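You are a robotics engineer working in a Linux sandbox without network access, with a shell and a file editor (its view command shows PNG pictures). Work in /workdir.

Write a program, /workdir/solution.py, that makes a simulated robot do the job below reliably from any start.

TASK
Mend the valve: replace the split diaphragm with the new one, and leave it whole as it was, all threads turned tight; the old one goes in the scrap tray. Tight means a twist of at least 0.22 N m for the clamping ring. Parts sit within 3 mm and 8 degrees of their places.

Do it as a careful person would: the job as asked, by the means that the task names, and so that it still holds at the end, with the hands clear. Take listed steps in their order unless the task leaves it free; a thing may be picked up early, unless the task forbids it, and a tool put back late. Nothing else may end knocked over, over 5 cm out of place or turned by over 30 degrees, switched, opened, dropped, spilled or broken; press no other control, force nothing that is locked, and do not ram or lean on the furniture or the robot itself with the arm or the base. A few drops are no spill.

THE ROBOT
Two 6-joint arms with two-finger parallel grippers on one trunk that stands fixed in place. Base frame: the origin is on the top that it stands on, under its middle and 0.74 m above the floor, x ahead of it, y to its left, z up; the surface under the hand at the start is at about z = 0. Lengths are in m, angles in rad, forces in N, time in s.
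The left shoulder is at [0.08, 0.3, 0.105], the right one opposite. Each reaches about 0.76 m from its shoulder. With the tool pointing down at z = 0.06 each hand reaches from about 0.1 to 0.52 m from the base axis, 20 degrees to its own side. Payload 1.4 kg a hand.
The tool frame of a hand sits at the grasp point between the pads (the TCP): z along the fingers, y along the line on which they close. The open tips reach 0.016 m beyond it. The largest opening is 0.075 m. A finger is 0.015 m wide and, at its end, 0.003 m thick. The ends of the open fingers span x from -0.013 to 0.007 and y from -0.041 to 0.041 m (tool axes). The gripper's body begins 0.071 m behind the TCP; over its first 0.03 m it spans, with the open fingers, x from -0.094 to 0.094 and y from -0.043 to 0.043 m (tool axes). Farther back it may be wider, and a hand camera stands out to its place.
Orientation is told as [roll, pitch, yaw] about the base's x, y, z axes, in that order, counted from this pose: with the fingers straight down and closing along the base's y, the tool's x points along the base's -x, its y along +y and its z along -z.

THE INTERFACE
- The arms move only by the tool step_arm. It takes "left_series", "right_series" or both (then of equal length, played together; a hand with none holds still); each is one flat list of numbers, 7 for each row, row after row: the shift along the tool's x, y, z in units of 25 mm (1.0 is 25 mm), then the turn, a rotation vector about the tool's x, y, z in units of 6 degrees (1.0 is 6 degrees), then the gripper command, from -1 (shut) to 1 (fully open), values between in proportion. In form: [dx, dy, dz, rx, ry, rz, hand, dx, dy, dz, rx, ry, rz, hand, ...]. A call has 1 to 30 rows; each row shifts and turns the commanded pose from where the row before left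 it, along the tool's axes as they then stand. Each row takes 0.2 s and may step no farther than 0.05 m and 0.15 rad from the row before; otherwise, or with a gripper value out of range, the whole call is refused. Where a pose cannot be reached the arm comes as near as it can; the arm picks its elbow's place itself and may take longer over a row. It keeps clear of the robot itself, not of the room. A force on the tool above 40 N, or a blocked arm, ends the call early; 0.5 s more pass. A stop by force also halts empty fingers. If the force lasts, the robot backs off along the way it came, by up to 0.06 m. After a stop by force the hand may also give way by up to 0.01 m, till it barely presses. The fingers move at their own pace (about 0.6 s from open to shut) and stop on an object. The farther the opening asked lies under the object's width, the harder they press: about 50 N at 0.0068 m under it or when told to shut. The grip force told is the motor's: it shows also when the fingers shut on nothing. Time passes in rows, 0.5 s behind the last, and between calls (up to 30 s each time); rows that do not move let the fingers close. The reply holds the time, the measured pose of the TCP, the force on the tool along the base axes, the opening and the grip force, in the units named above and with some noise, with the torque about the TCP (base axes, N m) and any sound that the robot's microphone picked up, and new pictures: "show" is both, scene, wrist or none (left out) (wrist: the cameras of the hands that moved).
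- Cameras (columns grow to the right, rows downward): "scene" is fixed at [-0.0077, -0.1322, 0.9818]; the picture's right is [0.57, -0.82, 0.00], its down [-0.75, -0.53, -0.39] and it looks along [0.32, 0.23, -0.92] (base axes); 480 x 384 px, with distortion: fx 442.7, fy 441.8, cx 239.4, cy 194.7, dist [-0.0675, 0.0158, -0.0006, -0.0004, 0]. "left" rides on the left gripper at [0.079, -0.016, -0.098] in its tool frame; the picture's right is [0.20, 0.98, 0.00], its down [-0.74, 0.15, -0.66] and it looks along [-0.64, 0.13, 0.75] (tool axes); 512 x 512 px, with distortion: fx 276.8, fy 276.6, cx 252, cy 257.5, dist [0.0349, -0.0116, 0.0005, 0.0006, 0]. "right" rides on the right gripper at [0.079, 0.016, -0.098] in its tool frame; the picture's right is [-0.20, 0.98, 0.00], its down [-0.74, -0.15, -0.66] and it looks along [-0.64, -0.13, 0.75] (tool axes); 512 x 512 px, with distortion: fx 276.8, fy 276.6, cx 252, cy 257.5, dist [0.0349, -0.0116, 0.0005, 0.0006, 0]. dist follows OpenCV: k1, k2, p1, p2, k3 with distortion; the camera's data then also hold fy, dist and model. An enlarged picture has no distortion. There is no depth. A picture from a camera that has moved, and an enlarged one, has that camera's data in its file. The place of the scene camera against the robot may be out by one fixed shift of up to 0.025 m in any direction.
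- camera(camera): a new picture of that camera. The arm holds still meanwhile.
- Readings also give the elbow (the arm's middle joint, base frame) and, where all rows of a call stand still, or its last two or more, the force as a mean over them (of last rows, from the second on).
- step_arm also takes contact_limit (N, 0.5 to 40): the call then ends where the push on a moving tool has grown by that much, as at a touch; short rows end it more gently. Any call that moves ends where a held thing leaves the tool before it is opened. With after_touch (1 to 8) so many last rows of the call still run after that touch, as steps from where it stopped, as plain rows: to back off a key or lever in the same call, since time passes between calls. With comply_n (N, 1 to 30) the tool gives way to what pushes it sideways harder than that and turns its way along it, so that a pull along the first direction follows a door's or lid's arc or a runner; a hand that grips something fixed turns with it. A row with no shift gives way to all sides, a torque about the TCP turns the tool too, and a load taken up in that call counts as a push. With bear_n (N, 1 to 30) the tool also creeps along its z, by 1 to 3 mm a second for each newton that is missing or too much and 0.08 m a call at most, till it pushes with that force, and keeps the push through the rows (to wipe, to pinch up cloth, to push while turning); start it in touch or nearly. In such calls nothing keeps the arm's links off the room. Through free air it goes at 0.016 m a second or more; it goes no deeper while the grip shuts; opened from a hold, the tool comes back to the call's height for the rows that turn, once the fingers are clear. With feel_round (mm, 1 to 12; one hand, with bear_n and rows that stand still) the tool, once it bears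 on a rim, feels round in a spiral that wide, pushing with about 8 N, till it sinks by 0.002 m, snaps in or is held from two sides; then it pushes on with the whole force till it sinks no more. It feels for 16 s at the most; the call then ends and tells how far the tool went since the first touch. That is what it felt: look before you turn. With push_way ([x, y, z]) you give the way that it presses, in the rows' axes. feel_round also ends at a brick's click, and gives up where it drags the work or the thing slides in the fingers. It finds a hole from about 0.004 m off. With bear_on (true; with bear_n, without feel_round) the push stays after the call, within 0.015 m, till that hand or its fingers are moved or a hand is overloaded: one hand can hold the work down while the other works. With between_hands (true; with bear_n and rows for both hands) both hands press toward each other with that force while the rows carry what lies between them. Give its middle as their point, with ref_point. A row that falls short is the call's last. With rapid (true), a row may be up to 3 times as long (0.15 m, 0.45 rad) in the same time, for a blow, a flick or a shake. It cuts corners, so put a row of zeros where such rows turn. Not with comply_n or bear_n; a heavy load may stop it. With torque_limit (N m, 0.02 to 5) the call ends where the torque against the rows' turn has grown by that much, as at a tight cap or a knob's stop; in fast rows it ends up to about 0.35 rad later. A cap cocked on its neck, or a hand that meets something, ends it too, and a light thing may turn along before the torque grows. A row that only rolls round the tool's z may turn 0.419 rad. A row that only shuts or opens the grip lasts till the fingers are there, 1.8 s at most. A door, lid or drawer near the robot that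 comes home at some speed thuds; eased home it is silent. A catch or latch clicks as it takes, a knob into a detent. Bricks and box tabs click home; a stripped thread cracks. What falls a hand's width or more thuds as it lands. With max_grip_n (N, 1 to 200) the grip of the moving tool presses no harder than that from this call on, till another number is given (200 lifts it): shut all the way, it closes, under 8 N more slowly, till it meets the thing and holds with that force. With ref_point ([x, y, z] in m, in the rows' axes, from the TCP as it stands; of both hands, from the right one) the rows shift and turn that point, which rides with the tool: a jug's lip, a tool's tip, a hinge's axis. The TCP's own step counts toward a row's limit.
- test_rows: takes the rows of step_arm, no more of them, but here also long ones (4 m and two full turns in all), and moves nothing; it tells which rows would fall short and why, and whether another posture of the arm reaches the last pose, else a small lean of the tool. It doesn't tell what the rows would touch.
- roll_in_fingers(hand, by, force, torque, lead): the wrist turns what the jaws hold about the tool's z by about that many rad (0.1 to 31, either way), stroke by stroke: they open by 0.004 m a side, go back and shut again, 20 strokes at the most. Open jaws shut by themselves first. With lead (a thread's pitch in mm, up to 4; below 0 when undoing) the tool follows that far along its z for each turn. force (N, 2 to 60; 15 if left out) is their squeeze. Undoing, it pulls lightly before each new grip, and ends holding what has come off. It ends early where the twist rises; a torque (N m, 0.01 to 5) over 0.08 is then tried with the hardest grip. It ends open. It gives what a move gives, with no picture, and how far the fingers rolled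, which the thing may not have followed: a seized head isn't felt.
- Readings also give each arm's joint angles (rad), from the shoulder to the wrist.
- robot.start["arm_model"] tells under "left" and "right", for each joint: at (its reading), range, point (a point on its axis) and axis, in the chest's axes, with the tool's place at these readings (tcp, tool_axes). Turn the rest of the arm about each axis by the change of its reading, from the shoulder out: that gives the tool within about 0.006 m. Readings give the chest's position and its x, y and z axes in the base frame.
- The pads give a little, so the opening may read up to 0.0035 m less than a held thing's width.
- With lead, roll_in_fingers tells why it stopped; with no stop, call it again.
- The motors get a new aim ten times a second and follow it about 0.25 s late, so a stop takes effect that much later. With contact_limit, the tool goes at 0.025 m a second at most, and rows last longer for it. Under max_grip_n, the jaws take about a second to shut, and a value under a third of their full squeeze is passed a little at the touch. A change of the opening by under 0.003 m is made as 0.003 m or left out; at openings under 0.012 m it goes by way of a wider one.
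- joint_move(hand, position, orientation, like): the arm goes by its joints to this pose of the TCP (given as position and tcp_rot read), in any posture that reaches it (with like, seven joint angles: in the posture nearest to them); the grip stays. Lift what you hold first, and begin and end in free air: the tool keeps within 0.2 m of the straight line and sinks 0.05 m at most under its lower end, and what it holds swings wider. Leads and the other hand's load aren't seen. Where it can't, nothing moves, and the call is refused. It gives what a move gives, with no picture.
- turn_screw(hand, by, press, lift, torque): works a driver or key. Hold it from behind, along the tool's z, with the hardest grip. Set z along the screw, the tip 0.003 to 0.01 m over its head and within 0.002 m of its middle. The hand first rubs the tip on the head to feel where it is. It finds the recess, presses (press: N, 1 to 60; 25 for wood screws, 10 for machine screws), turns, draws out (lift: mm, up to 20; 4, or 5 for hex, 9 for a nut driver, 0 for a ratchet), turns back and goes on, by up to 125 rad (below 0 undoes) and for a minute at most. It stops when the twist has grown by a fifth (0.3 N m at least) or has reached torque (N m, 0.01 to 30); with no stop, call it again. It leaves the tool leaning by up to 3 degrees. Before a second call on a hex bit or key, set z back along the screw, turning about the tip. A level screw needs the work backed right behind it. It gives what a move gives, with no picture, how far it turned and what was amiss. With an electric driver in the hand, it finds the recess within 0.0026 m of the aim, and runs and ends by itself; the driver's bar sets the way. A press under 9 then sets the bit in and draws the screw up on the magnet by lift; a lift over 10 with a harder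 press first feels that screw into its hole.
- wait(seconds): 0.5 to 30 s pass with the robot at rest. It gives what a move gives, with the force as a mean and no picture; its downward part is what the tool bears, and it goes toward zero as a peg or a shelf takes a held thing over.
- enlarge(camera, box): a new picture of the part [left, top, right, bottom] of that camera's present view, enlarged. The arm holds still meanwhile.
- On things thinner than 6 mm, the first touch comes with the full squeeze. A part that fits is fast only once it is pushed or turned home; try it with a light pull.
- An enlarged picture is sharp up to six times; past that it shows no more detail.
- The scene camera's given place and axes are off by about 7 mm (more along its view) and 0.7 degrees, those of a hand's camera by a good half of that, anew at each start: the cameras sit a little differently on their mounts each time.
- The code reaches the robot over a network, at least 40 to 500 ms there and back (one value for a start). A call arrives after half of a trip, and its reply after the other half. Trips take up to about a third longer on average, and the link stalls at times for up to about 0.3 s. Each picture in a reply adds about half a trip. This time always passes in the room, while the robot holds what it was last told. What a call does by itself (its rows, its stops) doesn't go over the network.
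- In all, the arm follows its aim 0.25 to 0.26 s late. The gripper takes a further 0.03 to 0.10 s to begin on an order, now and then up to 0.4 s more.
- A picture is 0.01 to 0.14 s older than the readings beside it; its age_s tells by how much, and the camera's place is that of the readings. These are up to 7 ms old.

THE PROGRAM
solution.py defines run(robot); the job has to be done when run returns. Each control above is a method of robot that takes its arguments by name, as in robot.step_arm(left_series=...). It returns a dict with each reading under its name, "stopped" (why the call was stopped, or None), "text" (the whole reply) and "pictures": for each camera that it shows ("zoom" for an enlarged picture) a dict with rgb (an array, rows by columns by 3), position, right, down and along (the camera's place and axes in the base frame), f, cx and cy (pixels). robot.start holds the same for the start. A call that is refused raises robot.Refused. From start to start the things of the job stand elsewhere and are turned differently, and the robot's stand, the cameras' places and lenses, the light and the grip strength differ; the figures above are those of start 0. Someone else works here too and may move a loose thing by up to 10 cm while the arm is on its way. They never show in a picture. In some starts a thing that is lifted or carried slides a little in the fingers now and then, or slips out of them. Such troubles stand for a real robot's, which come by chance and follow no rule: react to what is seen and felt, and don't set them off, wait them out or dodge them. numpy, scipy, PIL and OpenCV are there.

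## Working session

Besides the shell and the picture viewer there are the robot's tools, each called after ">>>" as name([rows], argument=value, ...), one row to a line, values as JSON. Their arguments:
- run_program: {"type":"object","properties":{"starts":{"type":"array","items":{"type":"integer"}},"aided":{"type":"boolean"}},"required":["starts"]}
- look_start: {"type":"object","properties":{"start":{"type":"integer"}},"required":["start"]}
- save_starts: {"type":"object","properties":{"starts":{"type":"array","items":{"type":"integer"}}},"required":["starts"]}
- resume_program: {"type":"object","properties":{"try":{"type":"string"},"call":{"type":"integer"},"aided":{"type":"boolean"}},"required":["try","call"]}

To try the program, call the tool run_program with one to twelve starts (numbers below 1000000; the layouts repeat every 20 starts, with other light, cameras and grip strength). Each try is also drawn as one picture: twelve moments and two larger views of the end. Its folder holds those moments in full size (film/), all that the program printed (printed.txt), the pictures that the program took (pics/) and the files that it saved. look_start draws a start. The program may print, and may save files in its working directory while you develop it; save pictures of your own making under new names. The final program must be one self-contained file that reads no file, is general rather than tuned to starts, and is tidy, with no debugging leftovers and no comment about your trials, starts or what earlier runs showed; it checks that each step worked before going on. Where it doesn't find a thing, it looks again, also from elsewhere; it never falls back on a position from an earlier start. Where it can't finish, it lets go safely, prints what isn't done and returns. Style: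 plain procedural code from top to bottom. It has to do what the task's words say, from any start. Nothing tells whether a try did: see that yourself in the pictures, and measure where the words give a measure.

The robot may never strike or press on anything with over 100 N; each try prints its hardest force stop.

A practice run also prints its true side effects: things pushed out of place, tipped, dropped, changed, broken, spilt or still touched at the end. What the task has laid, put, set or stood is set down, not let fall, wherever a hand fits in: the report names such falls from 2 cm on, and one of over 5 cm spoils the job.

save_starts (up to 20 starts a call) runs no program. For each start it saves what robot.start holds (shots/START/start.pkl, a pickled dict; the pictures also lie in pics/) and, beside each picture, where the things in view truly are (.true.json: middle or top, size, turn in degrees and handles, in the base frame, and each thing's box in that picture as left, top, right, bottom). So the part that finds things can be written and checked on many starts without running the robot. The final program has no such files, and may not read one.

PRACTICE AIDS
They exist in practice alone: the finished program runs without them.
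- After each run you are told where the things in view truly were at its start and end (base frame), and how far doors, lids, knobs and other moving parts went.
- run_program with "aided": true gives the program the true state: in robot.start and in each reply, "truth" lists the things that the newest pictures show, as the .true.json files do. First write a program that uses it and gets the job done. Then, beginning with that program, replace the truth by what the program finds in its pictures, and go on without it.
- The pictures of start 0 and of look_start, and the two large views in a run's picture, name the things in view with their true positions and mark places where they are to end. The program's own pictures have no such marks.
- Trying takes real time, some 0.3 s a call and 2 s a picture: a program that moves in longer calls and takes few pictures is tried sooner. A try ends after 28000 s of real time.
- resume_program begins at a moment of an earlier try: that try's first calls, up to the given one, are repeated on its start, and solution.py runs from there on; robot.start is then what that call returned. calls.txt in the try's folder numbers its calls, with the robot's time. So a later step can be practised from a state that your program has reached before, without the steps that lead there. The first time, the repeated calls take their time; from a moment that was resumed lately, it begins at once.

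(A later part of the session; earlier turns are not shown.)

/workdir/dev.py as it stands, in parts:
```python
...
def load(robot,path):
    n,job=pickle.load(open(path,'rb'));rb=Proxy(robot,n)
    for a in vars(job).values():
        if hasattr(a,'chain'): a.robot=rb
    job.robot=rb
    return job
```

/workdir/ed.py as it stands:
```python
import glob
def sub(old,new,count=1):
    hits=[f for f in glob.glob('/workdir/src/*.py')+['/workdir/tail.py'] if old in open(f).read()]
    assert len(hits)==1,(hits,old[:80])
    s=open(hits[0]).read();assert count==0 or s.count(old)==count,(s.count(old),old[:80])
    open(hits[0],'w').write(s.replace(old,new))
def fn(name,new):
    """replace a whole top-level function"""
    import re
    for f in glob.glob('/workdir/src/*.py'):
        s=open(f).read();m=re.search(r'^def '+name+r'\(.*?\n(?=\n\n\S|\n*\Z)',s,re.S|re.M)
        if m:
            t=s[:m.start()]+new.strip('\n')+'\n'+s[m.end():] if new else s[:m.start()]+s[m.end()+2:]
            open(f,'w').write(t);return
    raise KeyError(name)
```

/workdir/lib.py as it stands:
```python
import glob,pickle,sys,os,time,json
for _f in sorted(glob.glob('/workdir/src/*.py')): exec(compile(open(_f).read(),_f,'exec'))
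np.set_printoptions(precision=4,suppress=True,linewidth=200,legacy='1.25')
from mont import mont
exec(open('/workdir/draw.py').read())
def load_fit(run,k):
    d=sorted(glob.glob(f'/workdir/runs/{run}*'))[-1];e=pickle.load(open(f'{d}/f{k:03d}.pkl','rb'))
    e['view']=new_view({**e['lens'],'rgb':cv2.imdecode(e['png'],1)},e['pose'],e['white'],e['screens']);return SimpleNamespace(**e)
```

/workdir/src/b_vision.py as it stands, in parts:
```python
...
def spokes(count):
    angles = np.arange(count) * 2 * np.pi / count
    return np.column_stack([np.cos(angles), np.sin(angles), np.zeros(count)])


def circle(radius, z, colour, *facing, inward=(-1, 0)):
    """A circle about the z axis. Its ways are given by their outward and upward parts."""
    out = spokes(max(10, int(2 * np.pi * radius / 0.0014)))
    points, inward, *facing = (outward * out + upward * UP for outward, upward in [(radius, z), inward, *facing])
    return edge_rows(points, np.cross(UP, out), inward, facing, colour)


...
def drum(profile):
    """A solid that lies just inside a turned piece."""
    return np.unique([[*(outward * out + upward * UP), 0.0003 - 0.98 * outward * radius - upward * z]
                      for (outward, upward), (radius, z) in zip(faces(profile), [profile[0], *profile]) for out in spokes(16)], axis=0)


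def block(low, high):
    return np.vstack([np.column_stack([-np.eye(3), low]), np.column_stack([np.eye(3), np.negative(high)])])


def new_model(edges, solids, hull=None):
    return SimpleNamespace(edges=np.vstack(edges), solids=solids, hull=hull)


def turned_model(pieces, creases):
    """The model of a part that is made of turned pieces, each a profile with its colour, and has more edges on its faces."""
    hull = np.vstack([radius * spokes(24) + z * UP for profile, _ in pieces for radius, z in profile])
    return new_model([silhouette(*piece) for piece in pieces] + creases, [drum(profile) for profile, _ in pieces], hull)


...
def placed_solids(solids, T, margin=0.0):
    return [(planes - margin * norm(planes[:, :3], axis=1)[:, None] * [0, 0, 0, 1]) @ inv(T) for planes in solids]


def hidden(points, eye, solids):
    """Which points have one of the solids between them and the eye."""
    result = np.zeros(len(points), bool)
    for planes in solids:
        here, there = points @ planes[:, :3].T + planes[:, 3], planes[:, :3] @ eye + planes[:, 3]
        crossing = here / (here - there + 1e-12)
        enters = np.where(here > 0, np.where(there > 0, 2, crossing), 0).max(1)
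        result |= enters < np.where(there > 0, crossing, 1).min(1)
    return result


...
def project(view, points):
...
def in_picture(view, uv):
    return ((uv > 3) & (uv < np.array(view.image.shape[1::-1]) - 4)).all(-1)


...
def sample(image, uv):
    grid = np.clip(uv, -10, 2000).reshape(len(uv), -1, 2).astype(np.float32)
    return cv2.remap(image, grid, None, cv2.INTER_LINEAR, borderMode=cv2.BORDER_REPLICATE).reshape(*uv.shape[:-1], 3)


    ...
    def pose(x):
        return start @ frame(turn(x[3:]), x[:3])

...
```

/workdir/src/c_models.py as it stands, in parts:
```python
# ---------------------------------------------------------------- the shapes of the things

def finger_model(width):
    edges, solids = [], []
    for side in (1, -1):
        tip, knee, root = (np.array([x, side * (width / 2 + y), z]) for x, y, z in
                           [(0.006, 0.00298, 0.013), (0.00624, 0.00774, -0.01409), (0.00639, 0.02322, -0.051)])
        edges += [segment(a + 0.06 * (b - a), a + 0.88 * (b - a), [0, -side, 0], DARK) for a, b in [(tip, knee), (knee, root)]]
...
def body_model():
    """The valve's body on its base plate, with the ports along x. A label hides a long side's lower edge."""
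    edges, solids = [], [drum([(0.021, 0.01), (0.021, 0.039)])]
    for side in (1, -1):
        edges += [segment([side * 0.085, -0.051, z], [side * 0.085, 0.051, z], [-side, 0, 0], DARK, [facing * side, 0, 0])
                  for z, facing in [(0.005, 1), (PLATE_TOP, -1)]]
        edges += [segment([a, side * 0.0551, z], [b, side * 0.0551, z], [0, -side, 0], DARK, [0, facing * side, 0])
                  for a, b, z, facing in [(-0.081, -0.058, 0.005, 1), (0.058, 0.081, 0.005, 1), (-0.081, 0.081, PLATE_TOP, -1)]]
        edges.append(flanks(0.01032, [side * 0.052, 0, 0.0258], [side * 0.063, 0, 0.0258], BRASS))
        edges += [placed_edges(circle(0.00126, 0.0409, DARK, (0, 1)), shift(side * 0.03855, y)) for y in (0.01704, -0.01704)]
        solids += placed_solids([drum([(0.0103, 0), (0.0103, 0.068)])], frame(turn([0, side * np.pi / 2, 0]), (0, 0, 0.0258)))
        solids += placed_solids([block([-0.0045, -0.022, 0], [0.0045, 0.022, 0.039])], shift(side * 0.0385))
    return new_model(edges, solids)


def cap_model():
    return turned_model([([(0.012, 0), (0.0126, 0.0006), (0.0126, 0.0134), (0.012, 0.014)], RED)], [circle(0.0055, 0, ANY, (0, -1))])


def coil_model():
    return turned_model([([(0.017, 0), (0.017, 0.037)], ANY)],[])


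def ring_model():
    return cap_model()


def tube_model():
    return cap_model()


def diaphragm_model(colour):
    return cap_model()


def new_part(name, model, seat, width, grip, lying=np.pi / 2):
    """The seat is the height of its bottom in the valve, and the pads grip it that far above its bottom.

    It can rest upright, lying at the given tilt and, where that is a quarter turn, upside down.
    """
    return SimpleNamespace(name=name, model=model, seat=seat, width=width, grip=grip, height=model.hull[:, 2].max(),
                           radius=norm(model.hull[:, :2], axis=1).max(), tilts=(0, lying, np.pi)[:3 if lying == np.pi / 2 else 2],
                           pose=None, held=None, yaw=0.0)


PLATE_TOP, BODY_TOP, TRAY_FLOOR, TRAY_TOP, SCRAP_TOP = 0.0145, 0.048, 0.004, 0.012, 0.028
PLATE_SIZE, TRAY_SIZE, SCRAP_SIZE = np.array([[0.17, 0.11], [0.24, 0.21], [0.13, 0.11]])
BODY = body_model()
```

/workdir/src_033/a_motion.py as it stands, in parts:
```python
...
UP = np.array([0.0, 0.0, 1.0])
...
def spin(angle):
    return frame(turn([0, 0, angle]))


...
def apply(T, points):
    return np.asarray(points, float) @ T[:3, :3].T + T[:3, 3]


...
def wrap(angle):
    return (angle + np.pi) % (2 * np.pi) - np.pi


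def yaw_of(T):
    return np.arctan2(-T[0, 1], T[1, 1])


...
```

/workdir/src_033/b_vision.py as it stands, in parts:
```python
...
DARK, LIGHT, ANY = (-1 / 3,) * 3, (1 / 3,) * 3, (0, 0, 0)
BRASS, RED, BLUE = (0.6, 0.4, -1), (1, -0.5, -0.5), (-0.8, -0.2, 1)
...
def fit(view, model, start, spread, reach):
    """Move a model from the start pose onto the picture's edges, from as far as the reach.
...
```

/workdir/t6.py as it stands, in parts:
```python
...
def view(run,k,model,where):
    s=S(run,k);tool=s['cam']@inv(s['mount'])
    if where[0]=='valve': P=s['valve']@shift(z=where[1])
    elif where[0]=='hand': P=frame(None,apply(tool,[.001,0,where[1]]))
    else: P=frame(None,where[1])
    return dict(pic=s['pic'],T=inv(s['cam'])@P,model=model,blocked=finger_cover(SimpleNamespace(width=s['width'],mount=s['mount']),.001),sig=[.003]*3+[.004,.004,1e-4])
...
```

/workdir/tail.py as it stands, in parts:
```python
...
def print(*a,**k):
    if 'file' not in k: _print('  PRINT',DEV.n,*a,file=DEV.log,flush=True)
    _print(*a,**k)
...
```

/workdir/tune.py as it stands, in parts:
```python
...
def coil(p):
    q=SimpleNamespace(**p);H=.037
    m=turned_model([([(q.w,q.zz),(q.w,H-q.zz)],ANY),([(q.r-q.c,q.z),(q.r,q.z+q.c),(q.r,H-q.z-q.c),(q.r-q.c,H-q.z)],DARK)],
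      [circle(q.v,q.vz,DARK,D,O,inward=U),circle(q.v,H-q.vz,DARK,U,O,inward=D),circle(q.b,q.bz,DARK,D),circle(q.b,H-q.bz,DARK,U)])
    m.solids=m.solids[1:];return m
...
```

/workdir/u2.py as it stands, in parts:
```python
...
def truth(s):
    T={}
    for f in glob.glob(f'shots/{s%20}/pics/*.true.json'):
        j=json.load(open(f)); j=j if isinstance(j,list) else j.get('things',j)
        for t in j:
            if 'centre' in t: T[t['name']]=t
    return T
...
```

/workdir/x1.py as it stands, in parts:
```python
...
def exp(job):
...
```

View /workdir/v/a.png

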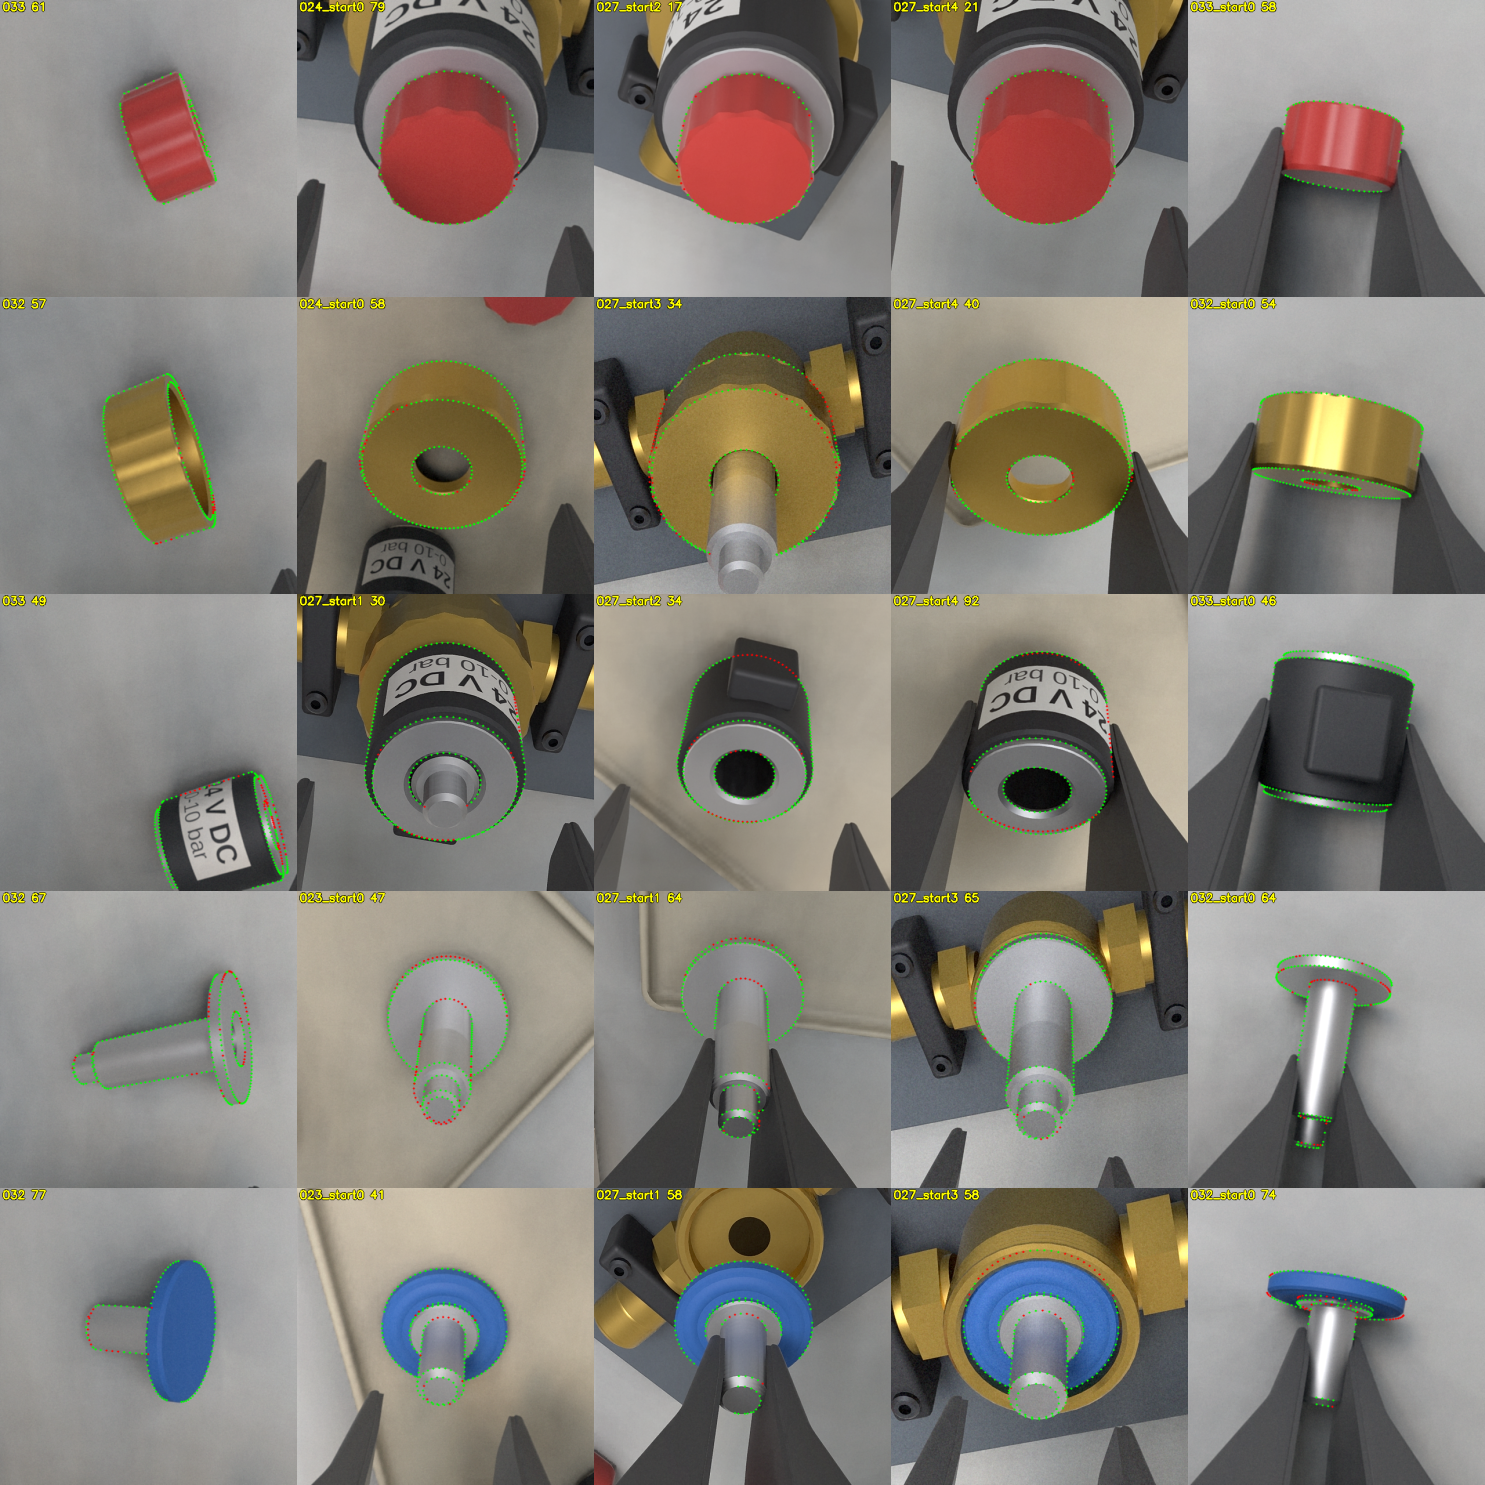

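```bash
cd /workdir && cat > /tmp/e.py <<'EOF'
s=open('src/c_models.py').read()
a=s.index('def cap_model');b=s.index('def new_part')
s=s[:a]+'''def cap_model():
    return turned_model([([(0.012, 0), (0.01275, 0.0007), (0.01275, 0.0127), (0.0114, 0.014)], RED)],
                        [circle(0.0063, 0, ANY, BELOW)])


def coil_model():
    """The coil has steel washers at both ends, its lug toward +y and its label toward -y."""
    winding = [(0.0184, 0.0018), (0.019, 0.0024), (0.019, 0.0342), (0.0184, 0.0348)]
    model = turned_model([([(0.017, 0), (0.017, 0.0366)], ANY), (winding, DARK)],
                         [circle(0.017, 0.0017, DARK, BELOW, BESIDE, inward=ABOVE), circle(0.00845, 0.0009, DARK, BELOW),
                          circle(0.017, 0.0349, DARK, ABOVE, BESIDE, inward=BELOW), circle(0.00845, 0.0357, DARK, ABOVE)])
    model.solids = [drum(winding), block(*LUG)]
    model.hull = np.vstack([model.hull, box_points(*LUG, 2)])
    return model


def ring_model():
    return turned_model([([(0.0245, 0.0002), (0.0245, 0.0192), (0.0237, 0.02)], BRASS)],
                        [circle(0.022, 0, ANY, BELOW), circle(0.0089, 0.02, ANY, ABOVE), circle(0.0237, 0.02, ANY, ABOVE, BEVEL)])


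def tube_model():
    flange, stem = [(0.01945, 0.0004), (0.01945, 0.0035)], [(0.008, 0.002), (0.008, 0.0472), (0.0068, 0.0484)]
    tip = [(0.005, 0.047), (0.005, 0.0568), (0.0038, 0.058)]
    return turned_model([(flange, ANY), (stem, ANY), (tip, ANY)],
                        [circle(0.008, 0, ANY, BELOW), circle(*flange[0], ANY, BELOW, BESIDE), circle(*flange[1], ANY, ABOVE, BESIDE),
                         circle(*stem[1], ANY, BESIDE, BEVEL), circle(*tip[1], ANY, BESIDE, BEVEL), circle(*tip[2], ANY, ABOVE, BEVEL)])


def diaphragm_model(colour):
    disc, washer = [(0.0165, 0.0003), (0.0165, 0.003), (0.0158, 0.0038)], [(0.009, 0.003), (0.009, 0.0049)]
    stem = [(0.0056, 0.003), (0.0056, 0.0265), (0.0041, 0.028)]
    return turned_model([(disc, colour), (washer, ANY), (stem, ANY)],
                        [circle(*washer[1], ANY, ABOVE, BESIDE), circle(*stem[1], ANY, BESIDE, BEVEL), circle(*stem[2], ANY, ABOVE, BEVEL)])


'''+s[b:]
s=s.replace('''shapes of the things

''','''shapes of the things

ABOVE, BELOW, BESIDE, BEVEL = (0, 1), (0, -1), (1, 0), (1, 1)     # the ways that a turned piece's faces look
LUG = (-0.008, 0.018, 0.0085), (0.008, 0.026, 0.028)              # the coil's lug, from corner to corner


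''')
s=s.replace("circle(0.00126, 0.0409, DARK, (0, 1))","circle(0.00126, 0.0409, DARK, ABOVE)")
open('src/c_models.py','w').write(s)
from ed import *
sub('''def new_model(''','''def box_points(low, high, count):
    return np.stack(np.meshgrid(*np.linspace(low, high, count).T), -1).reshape(-1, 3)


def new_model(''')
EOF
./py /tmp/e.py
cat > /tmp/b.py <<'EOF'
from tune import *
P2,V=pickle.load(open('/tmp/tuned.pkl','rb'));m=coil_model();m.solids=m.solids[:1]
ims=[];out=[]
for T,run,k in V['coil']:
    e=load_fit(run,k)
    if e.by=='keep' and not e.stage.endswith(('held','down')): e.view.screens=[]
    T,s,_=fit(e.view,m,T,[.004]*3+[.05]*3,.002)
    tr=e.truth['solenoid coil'];out.append((run,k,T))
    eye=apply(inv(T),e.view.pose[:3,3]);a0=np.arctan2(eye[1],eye[0])
    A,Z=np.meshgrid(a0+np.radians(np.arange(-90,90,1.)),np.arange(.0366,0,-.0004))
    pts=apply(T,np.stack([.019*np.cos(A),.019*np.sin(A),Z],-1));b=sample(e.view.image,project(e.view,pts)).mean(2)
    mid=b[25:65,25:-25];wall=np.r_[b[9:18,25:-25],b[-18:-9,25:-25]]
    im=np.uint8(np.clip(b*200,0,255));cv2.putText(im,f'{k} {np.median(wall):.2f} {np.percentile(wall,98):.2f} {np.percentile(mid,90):.2f}',(2,12),0,.42,255,1);ims.append(im)
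pickle.dump(out,open('/tmp/coil.pkl','wb'))
ims+=[ims[0]*0]*(-len(ims)%8)
cv2.imwrite('v/a.png',np.vstack([np.hstack(ims[i:i+8]) for i in range(0,len(ims),8)]))
EOF
./py /tmp/b.py
```

```text
(no output)
```

View /workdir/v/a.png

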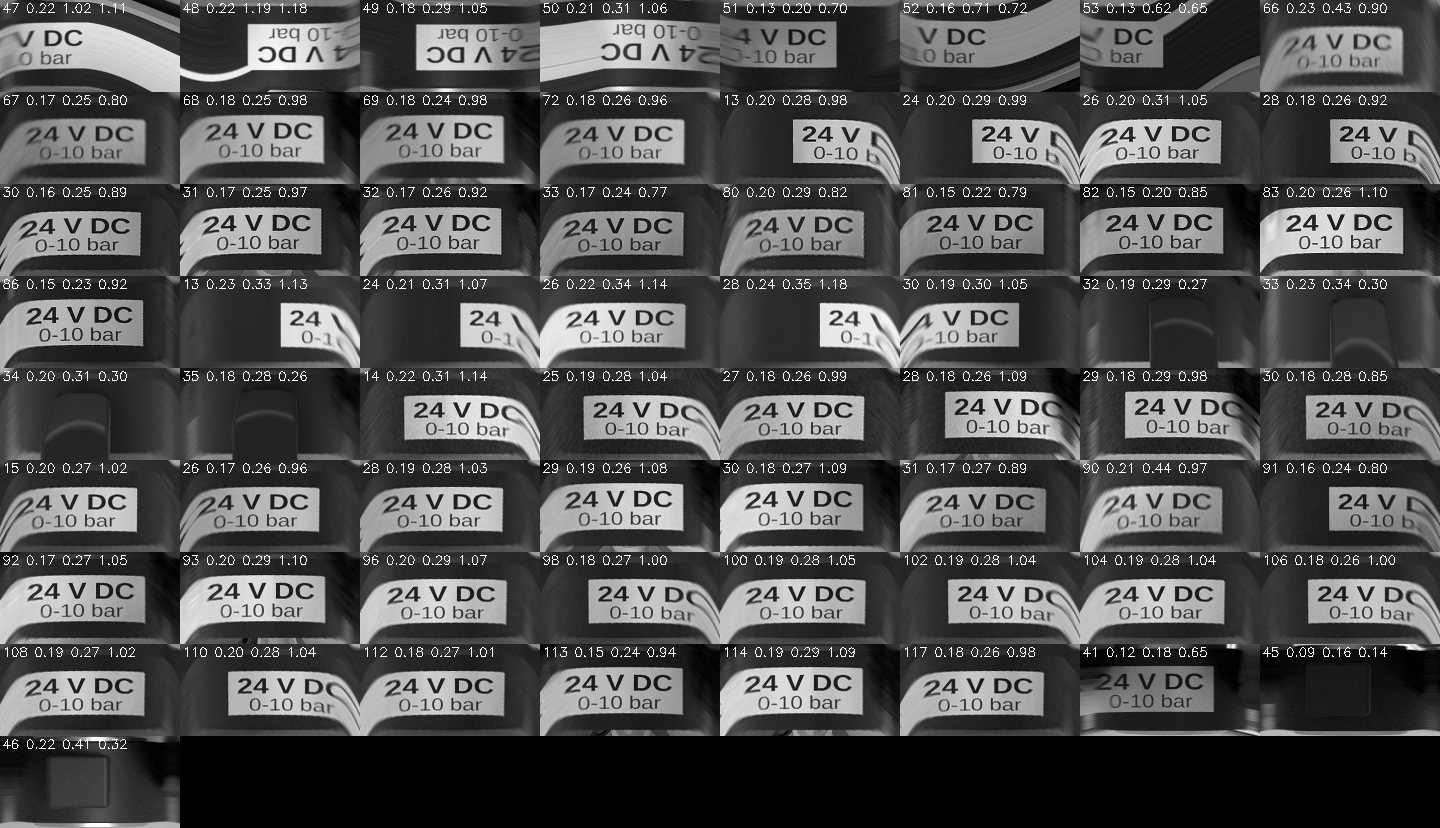

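```bash
cd /workdir && cat >> src/c_models.py <<'EOF'
def turn_coil(view, model, T):
    """The coil's pose, turned about its axis until its bright label and its dark lug match the view.

    Also returns how clearly the label's bold line is the upper one: below zero, the coil is upside down.
    """
    def lightness(points):
        points = apply(T, points.reshape(-1, 3))
        uv, solids = project(view, points), view.screens + placed_solids(model.solids[:1], T)
        seen = in_picture(view, uv) & ~hidden(points, view.pose[:3, 3], solids)
        return (seen * np.clip((sample(view.image, uv[:, None]).mean(2)[:, 0] - 0.42) / 0.15, -1, 1)).reshape(len(ways), -1)

    ways, eye = spokes(180), apply(inv(T), view.pose[:3, 3])
    wall = lightness(0.019 * ways[:, None] + np.linspace(0.0108, 0.0258, 30)[:, None] * UP)
    wall[ways @ eye < 0.019 + 0.12 * norm(eye[:2])] = 0
    lug = lightness(np.array([apply(spin(np.arctan2(-x, y)), box_points(*LUG, 6)) for x, y, _ in ways]))
    label = ways @ ways.T < -np.cos(1.06)
    scores = label @ wall.mean(1) - 20 * np.maximum(lug, 0).mean(1)
    x, y, _ = np.exp(4 * (scores - scores.max())) @ ways
    return T @ spin(np.arctan2(-x, y)), label[scores.argmax()] @ (wall[:, :15] - wall[:, 15:]).mean(1)


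EOF
cat > /tmp/b.py <<'EOF'
from tune import *
m=coil_model()
for run,k,T in pickle.load(open('/tmp/coil.pkl','rb'))+[('033',44,load_fit('033',44).T),('027_start2',31,load_fit('027_start2',31).T)]:
    e=load_fit(run,k)
    if e.by=='keep' and not e.stage.endswith(('held','down')): e.view.screens=[]
    t=time.time();T2,c=turn_coil(e.view,m,T);tr=e.truth['solenoid coil']
    eye=apply(inv(T2),e.view.pose[:3,3])
    print(run[-8:],k,e.by[8:12],'tilt',tr['tilt'],'err',round(np.degrees(wrap(yaw_of(T2)-np.radians(tr['yaw']))),1),'up',round(c,1),'cam',round(np.degrees(np.arctan2(eye[0],-eye[1]))),end=' | ')
print(time.time()-t)
EOF
./py /tmp/b.py
```

```text
Traceback (most recent call last):
  File "/tmp/b.py", line 6, in <module>
    t=time.time();T2,c=turn_coil(e.view,m,T);tr=e.truth['solenoid coil']
                       ~~~~~~~~~^^^^^^^^^^^^
  File "/workdir/src/c_models.py", line 100, in turn_coil
    lug = lightness(np.array([apply(spin(np.arctan2(-x, y)), box_points(*LUG, 6)) for x, y, _ in ways]))
  File "/workdir/src/c_models.py", line 95, in lightness
    return (seen * np.clip((sample(view.image, uv[:, None]).mean(2)[:, 0] - 0.42) / 0.15, -1, 1)).reshape(len(ways), -1)
                            ~~~~~~^^^^^^^^^^^^^^^^^^^^^^^^^
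  File "/workdir/src/b_vision.py", line 140, in sample
    return cv2.remap(image, grid, None, cv2.INTER_LINEAR, borderMode=cv2.BORDER_REPLICATE).reshape(*uv.shape[:-1], 3)
           ~~~~~~~~~^^^^^^^^^^^^^^^^^^^^^^^^^^^^^^^^^^^^^^^^^^^^^^^^^^^^^^^^^^^^^^^^^^^^^^
cv2.error: OpenCV(4.12.0) /io/opencv/modules/imgproc/src/imgwarp.cpp:1713: error: (-215:Assertion failed) dst.cols < SHRT_MAX && dst.rows < SHRT_MAX && src.cols < SHRT_MAX && src.rows < SHRT_MAX in function 'remap'
```

```bash
cd /workdir && cat > /tmp/e.py <<'EOF'
from ed import *
sub('''    result = np.zeros(len(points), bool)''','''    result = np.zeros(points.shape[:-1], bool)''')
sub('''crossing), 0).max(1)
        result |= enters < np.where(there > 0, crossing, 1).min(1)''','''crossing), 0).max(-1)
        result |= enters < np.where(there > 0, crossing, 1).min(-1)''')
sub('''        points = apply(T, points.reshape(-1, 3))''','''        points = apply(T, points)''')
sub('''        return (seen * np.clip((sample(view.image, uv[:, None]).mean(2)[:, 0] - 0.42) / 0.15, -1, 1)).reshape(len(ways), -1)''','''        return seen * np.clip((sample(view.image, uv).mean(2) - 0.42) / 0.15, -1, 1)''')
sub('''lightness(np.array([apply(spin(np.arctan2(-x, y)), box_points(*LUG, 6)) for x, y, _ in ways]))''','''lightness([apply(spin(np.arctan2(-x, y)), box_points(*LUG, 6)) for x, y, _ in ways])''')
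EOF
./py /tmp/e.py;./py /tmp/b.py
```

```text
033 47  tilt 90 err -87.2 up 10.4 cam 41 | 033 48  tilt 90 err -87.6 up -13.7 cam -38 | 033 49  tilt 90 err -87.6 up -16.3 cam -26 | 033 50  tilt 90 err -92.4 up -16.1 cam -22 | 033 51  tilt 90 err -88.5 up 18.0 cam 36 | 033 52  tilt 90 err -88.0 up 10.6 cam 40 | 033 53  tilt 90 err -88.6 up 10.5 cam 68 | 4_start0 66 part tilt 0 err 2.2 up 9.4 cam 9 | 4_start0 67 part tilt 0 err 1.9 up 8.1 cam 7 | 4_start0 68 held tilt 1 err 2.0 up 16.5 cam 9 | 4_start0 69 held tilt 1 err 2.0 up 16.5 cam 9 | 4_start0 72 part tilt 0 err 2.0 up 10.1 cam 8 | 7_start1 13 part tilt 0 err -0.2 up 9.5 cam -44 | 7_start1 24 part tilt 0 err -0.1 up 9.1 cam -43 | 7_start1 26 part tilt 0 err 1.7 up 7.7 cam 10 | 7_start1 28 part tilt 0 err 0.2 up 9.1 cam -41 | 7_start1 30 part tilt 0 err 0.7 up 9.4 cam 11 | 7_start1 31 held tilt 0 err 1.3 up 14.6 cam 10 | 7_start1 32 held tilt 1 err 0.8 up 14.6 cam 10 | 7_start1 33 part tilt 0 err 1.2 up 7.6 cam 9 | 7_start1 80 part tilt 0 err 1.2 up 9.0 cam 8 | 7_start1 81 part tilt 0 err 0.4 up 14.7 cam 9 | 7_start1 82 held tilt 0 err 0.2 up 17.5 cam 10 | 7_start1 83 held tilt 2 err -0.3 up 17.9 cam 10 | 7_start1 86 part tilt 0 err 0.2 up 15.1 cam 9 | 7_start2 13 part tilt 0 err 0.2 up 4.7 cam -71 | 7_start2 24 part tilt 0 err 0.2 up 4.9 cam -71 | 7_start2 26 part tilt 0 err -0.5 up 9.4 cam 8 | 7_start2 28 part tilt 0 err 0.9 up 5.4 cam -71 | 7_start2 30 part tilt 0 err -0.2 up 6.1 cam 32 | 7_start2 32 held tilt 0 err -1.4 up 0.0 cam 174 | 7_start2 33 part tilt 0 err -0.3 up 0.0 cam 172 | 7_start2 34 part tilt 0 err 2.9 up 0.0 cam -175 | 7_start2 35 held tilt 1 err -0.4 up 0.0 cam -177 | 7_start3 14 part tilt 0 err -0.1 up 11.1 cam -15 | 7_start3 25 part tilt 0 err -0.0 up 12.1 cam -15 | 7_start3 27 part tilt 0 err 1.7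 up 10.1 cam 8 | 7_start3 28 held tilt 0 err -2.3 up 17.2 cam -15 | 7_start3 29 held tilt 1 err -1.7 up 16.7 cam -15 | 7_start3 30 part tilt 0 err -0.9 up 9.4 cam -17 | 7_start4 15 part tilt 0 err 1.8 up 9.9 cam 14 | 7_start4 26 part tilt 0 err 0.9 up 11.0 cam 13 | 7_start4 28 part tilt 0 err 1.4 up 11.7 cam 9 | 7_start4 29 held tilt 0 err 1.9 up 16.5 cam 8 | 7_start4 30 held tilt 1 err 2.3 up 16.4 cam 8 | 7_start4 31 part tilt 0 err 1.1 up 7.8 cam 8 | 7_start4 90 part tilt 0 err 1.6 up 8.0 cam 10 | 7_start4 91 part tilt 0 err 0.7 up 6.9 cam -40 | 7_start4 92 held tilt 0 err 1.0 up 16.1 cam 8 | 7_start4 93 held tilt 0 err 1.1 up 16.8 cam 8 | 7_start4 96 part tilt 0 err 1.1 up 9.3 cam 6 | 7_start4 98 part tilt 0 err -0.3 up 10.6 cam -19 | 7_start4 100 part tilt 0 err 1.0 up 11.0 cam 8 | 7_start4 102 part tilt 0 err -0.3 up 10.6 cam -19 | 7_start4 104 part tilt 0 err 1.4 up 9.7 cam 8 | 7_start4 106 part tilt 0 err -0.3 up 10.7 cam -19 | 7_start4 108 part tilt 0 err 1.5 up 8.9 cam 8 | 7_start4 110 part tilt 0 err -0.3 up 10.8 cam -19 | 7_start4 112 part tilt 0 err 1.6 up 9.3 cam 8 | 7_start4 113 held tilt 0 err 1.4 up 16.3 cam 9 | 7_start4 114 held tilt 0 err 2.2 up 16.9 cam 9 | 7_start4 117 part tilt 0 err 0.5 up 10.8 cam 9 | 3_start0 41  tilt 1 err 2.4 up 31.5 cam 18 | 3_start0 45  tilt 180 err -167.1 up 0.0 cam 175 | 3_start0 46  tilt 88 err -55.9 up 0.0 cam -180 | 033 44 part tilt 180 err -177.9 up -3.7 cam -100 | 7_start2 31 held tilt 0 err -0.6 up 0.0 cam 173 | 0.16210246086120605
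```

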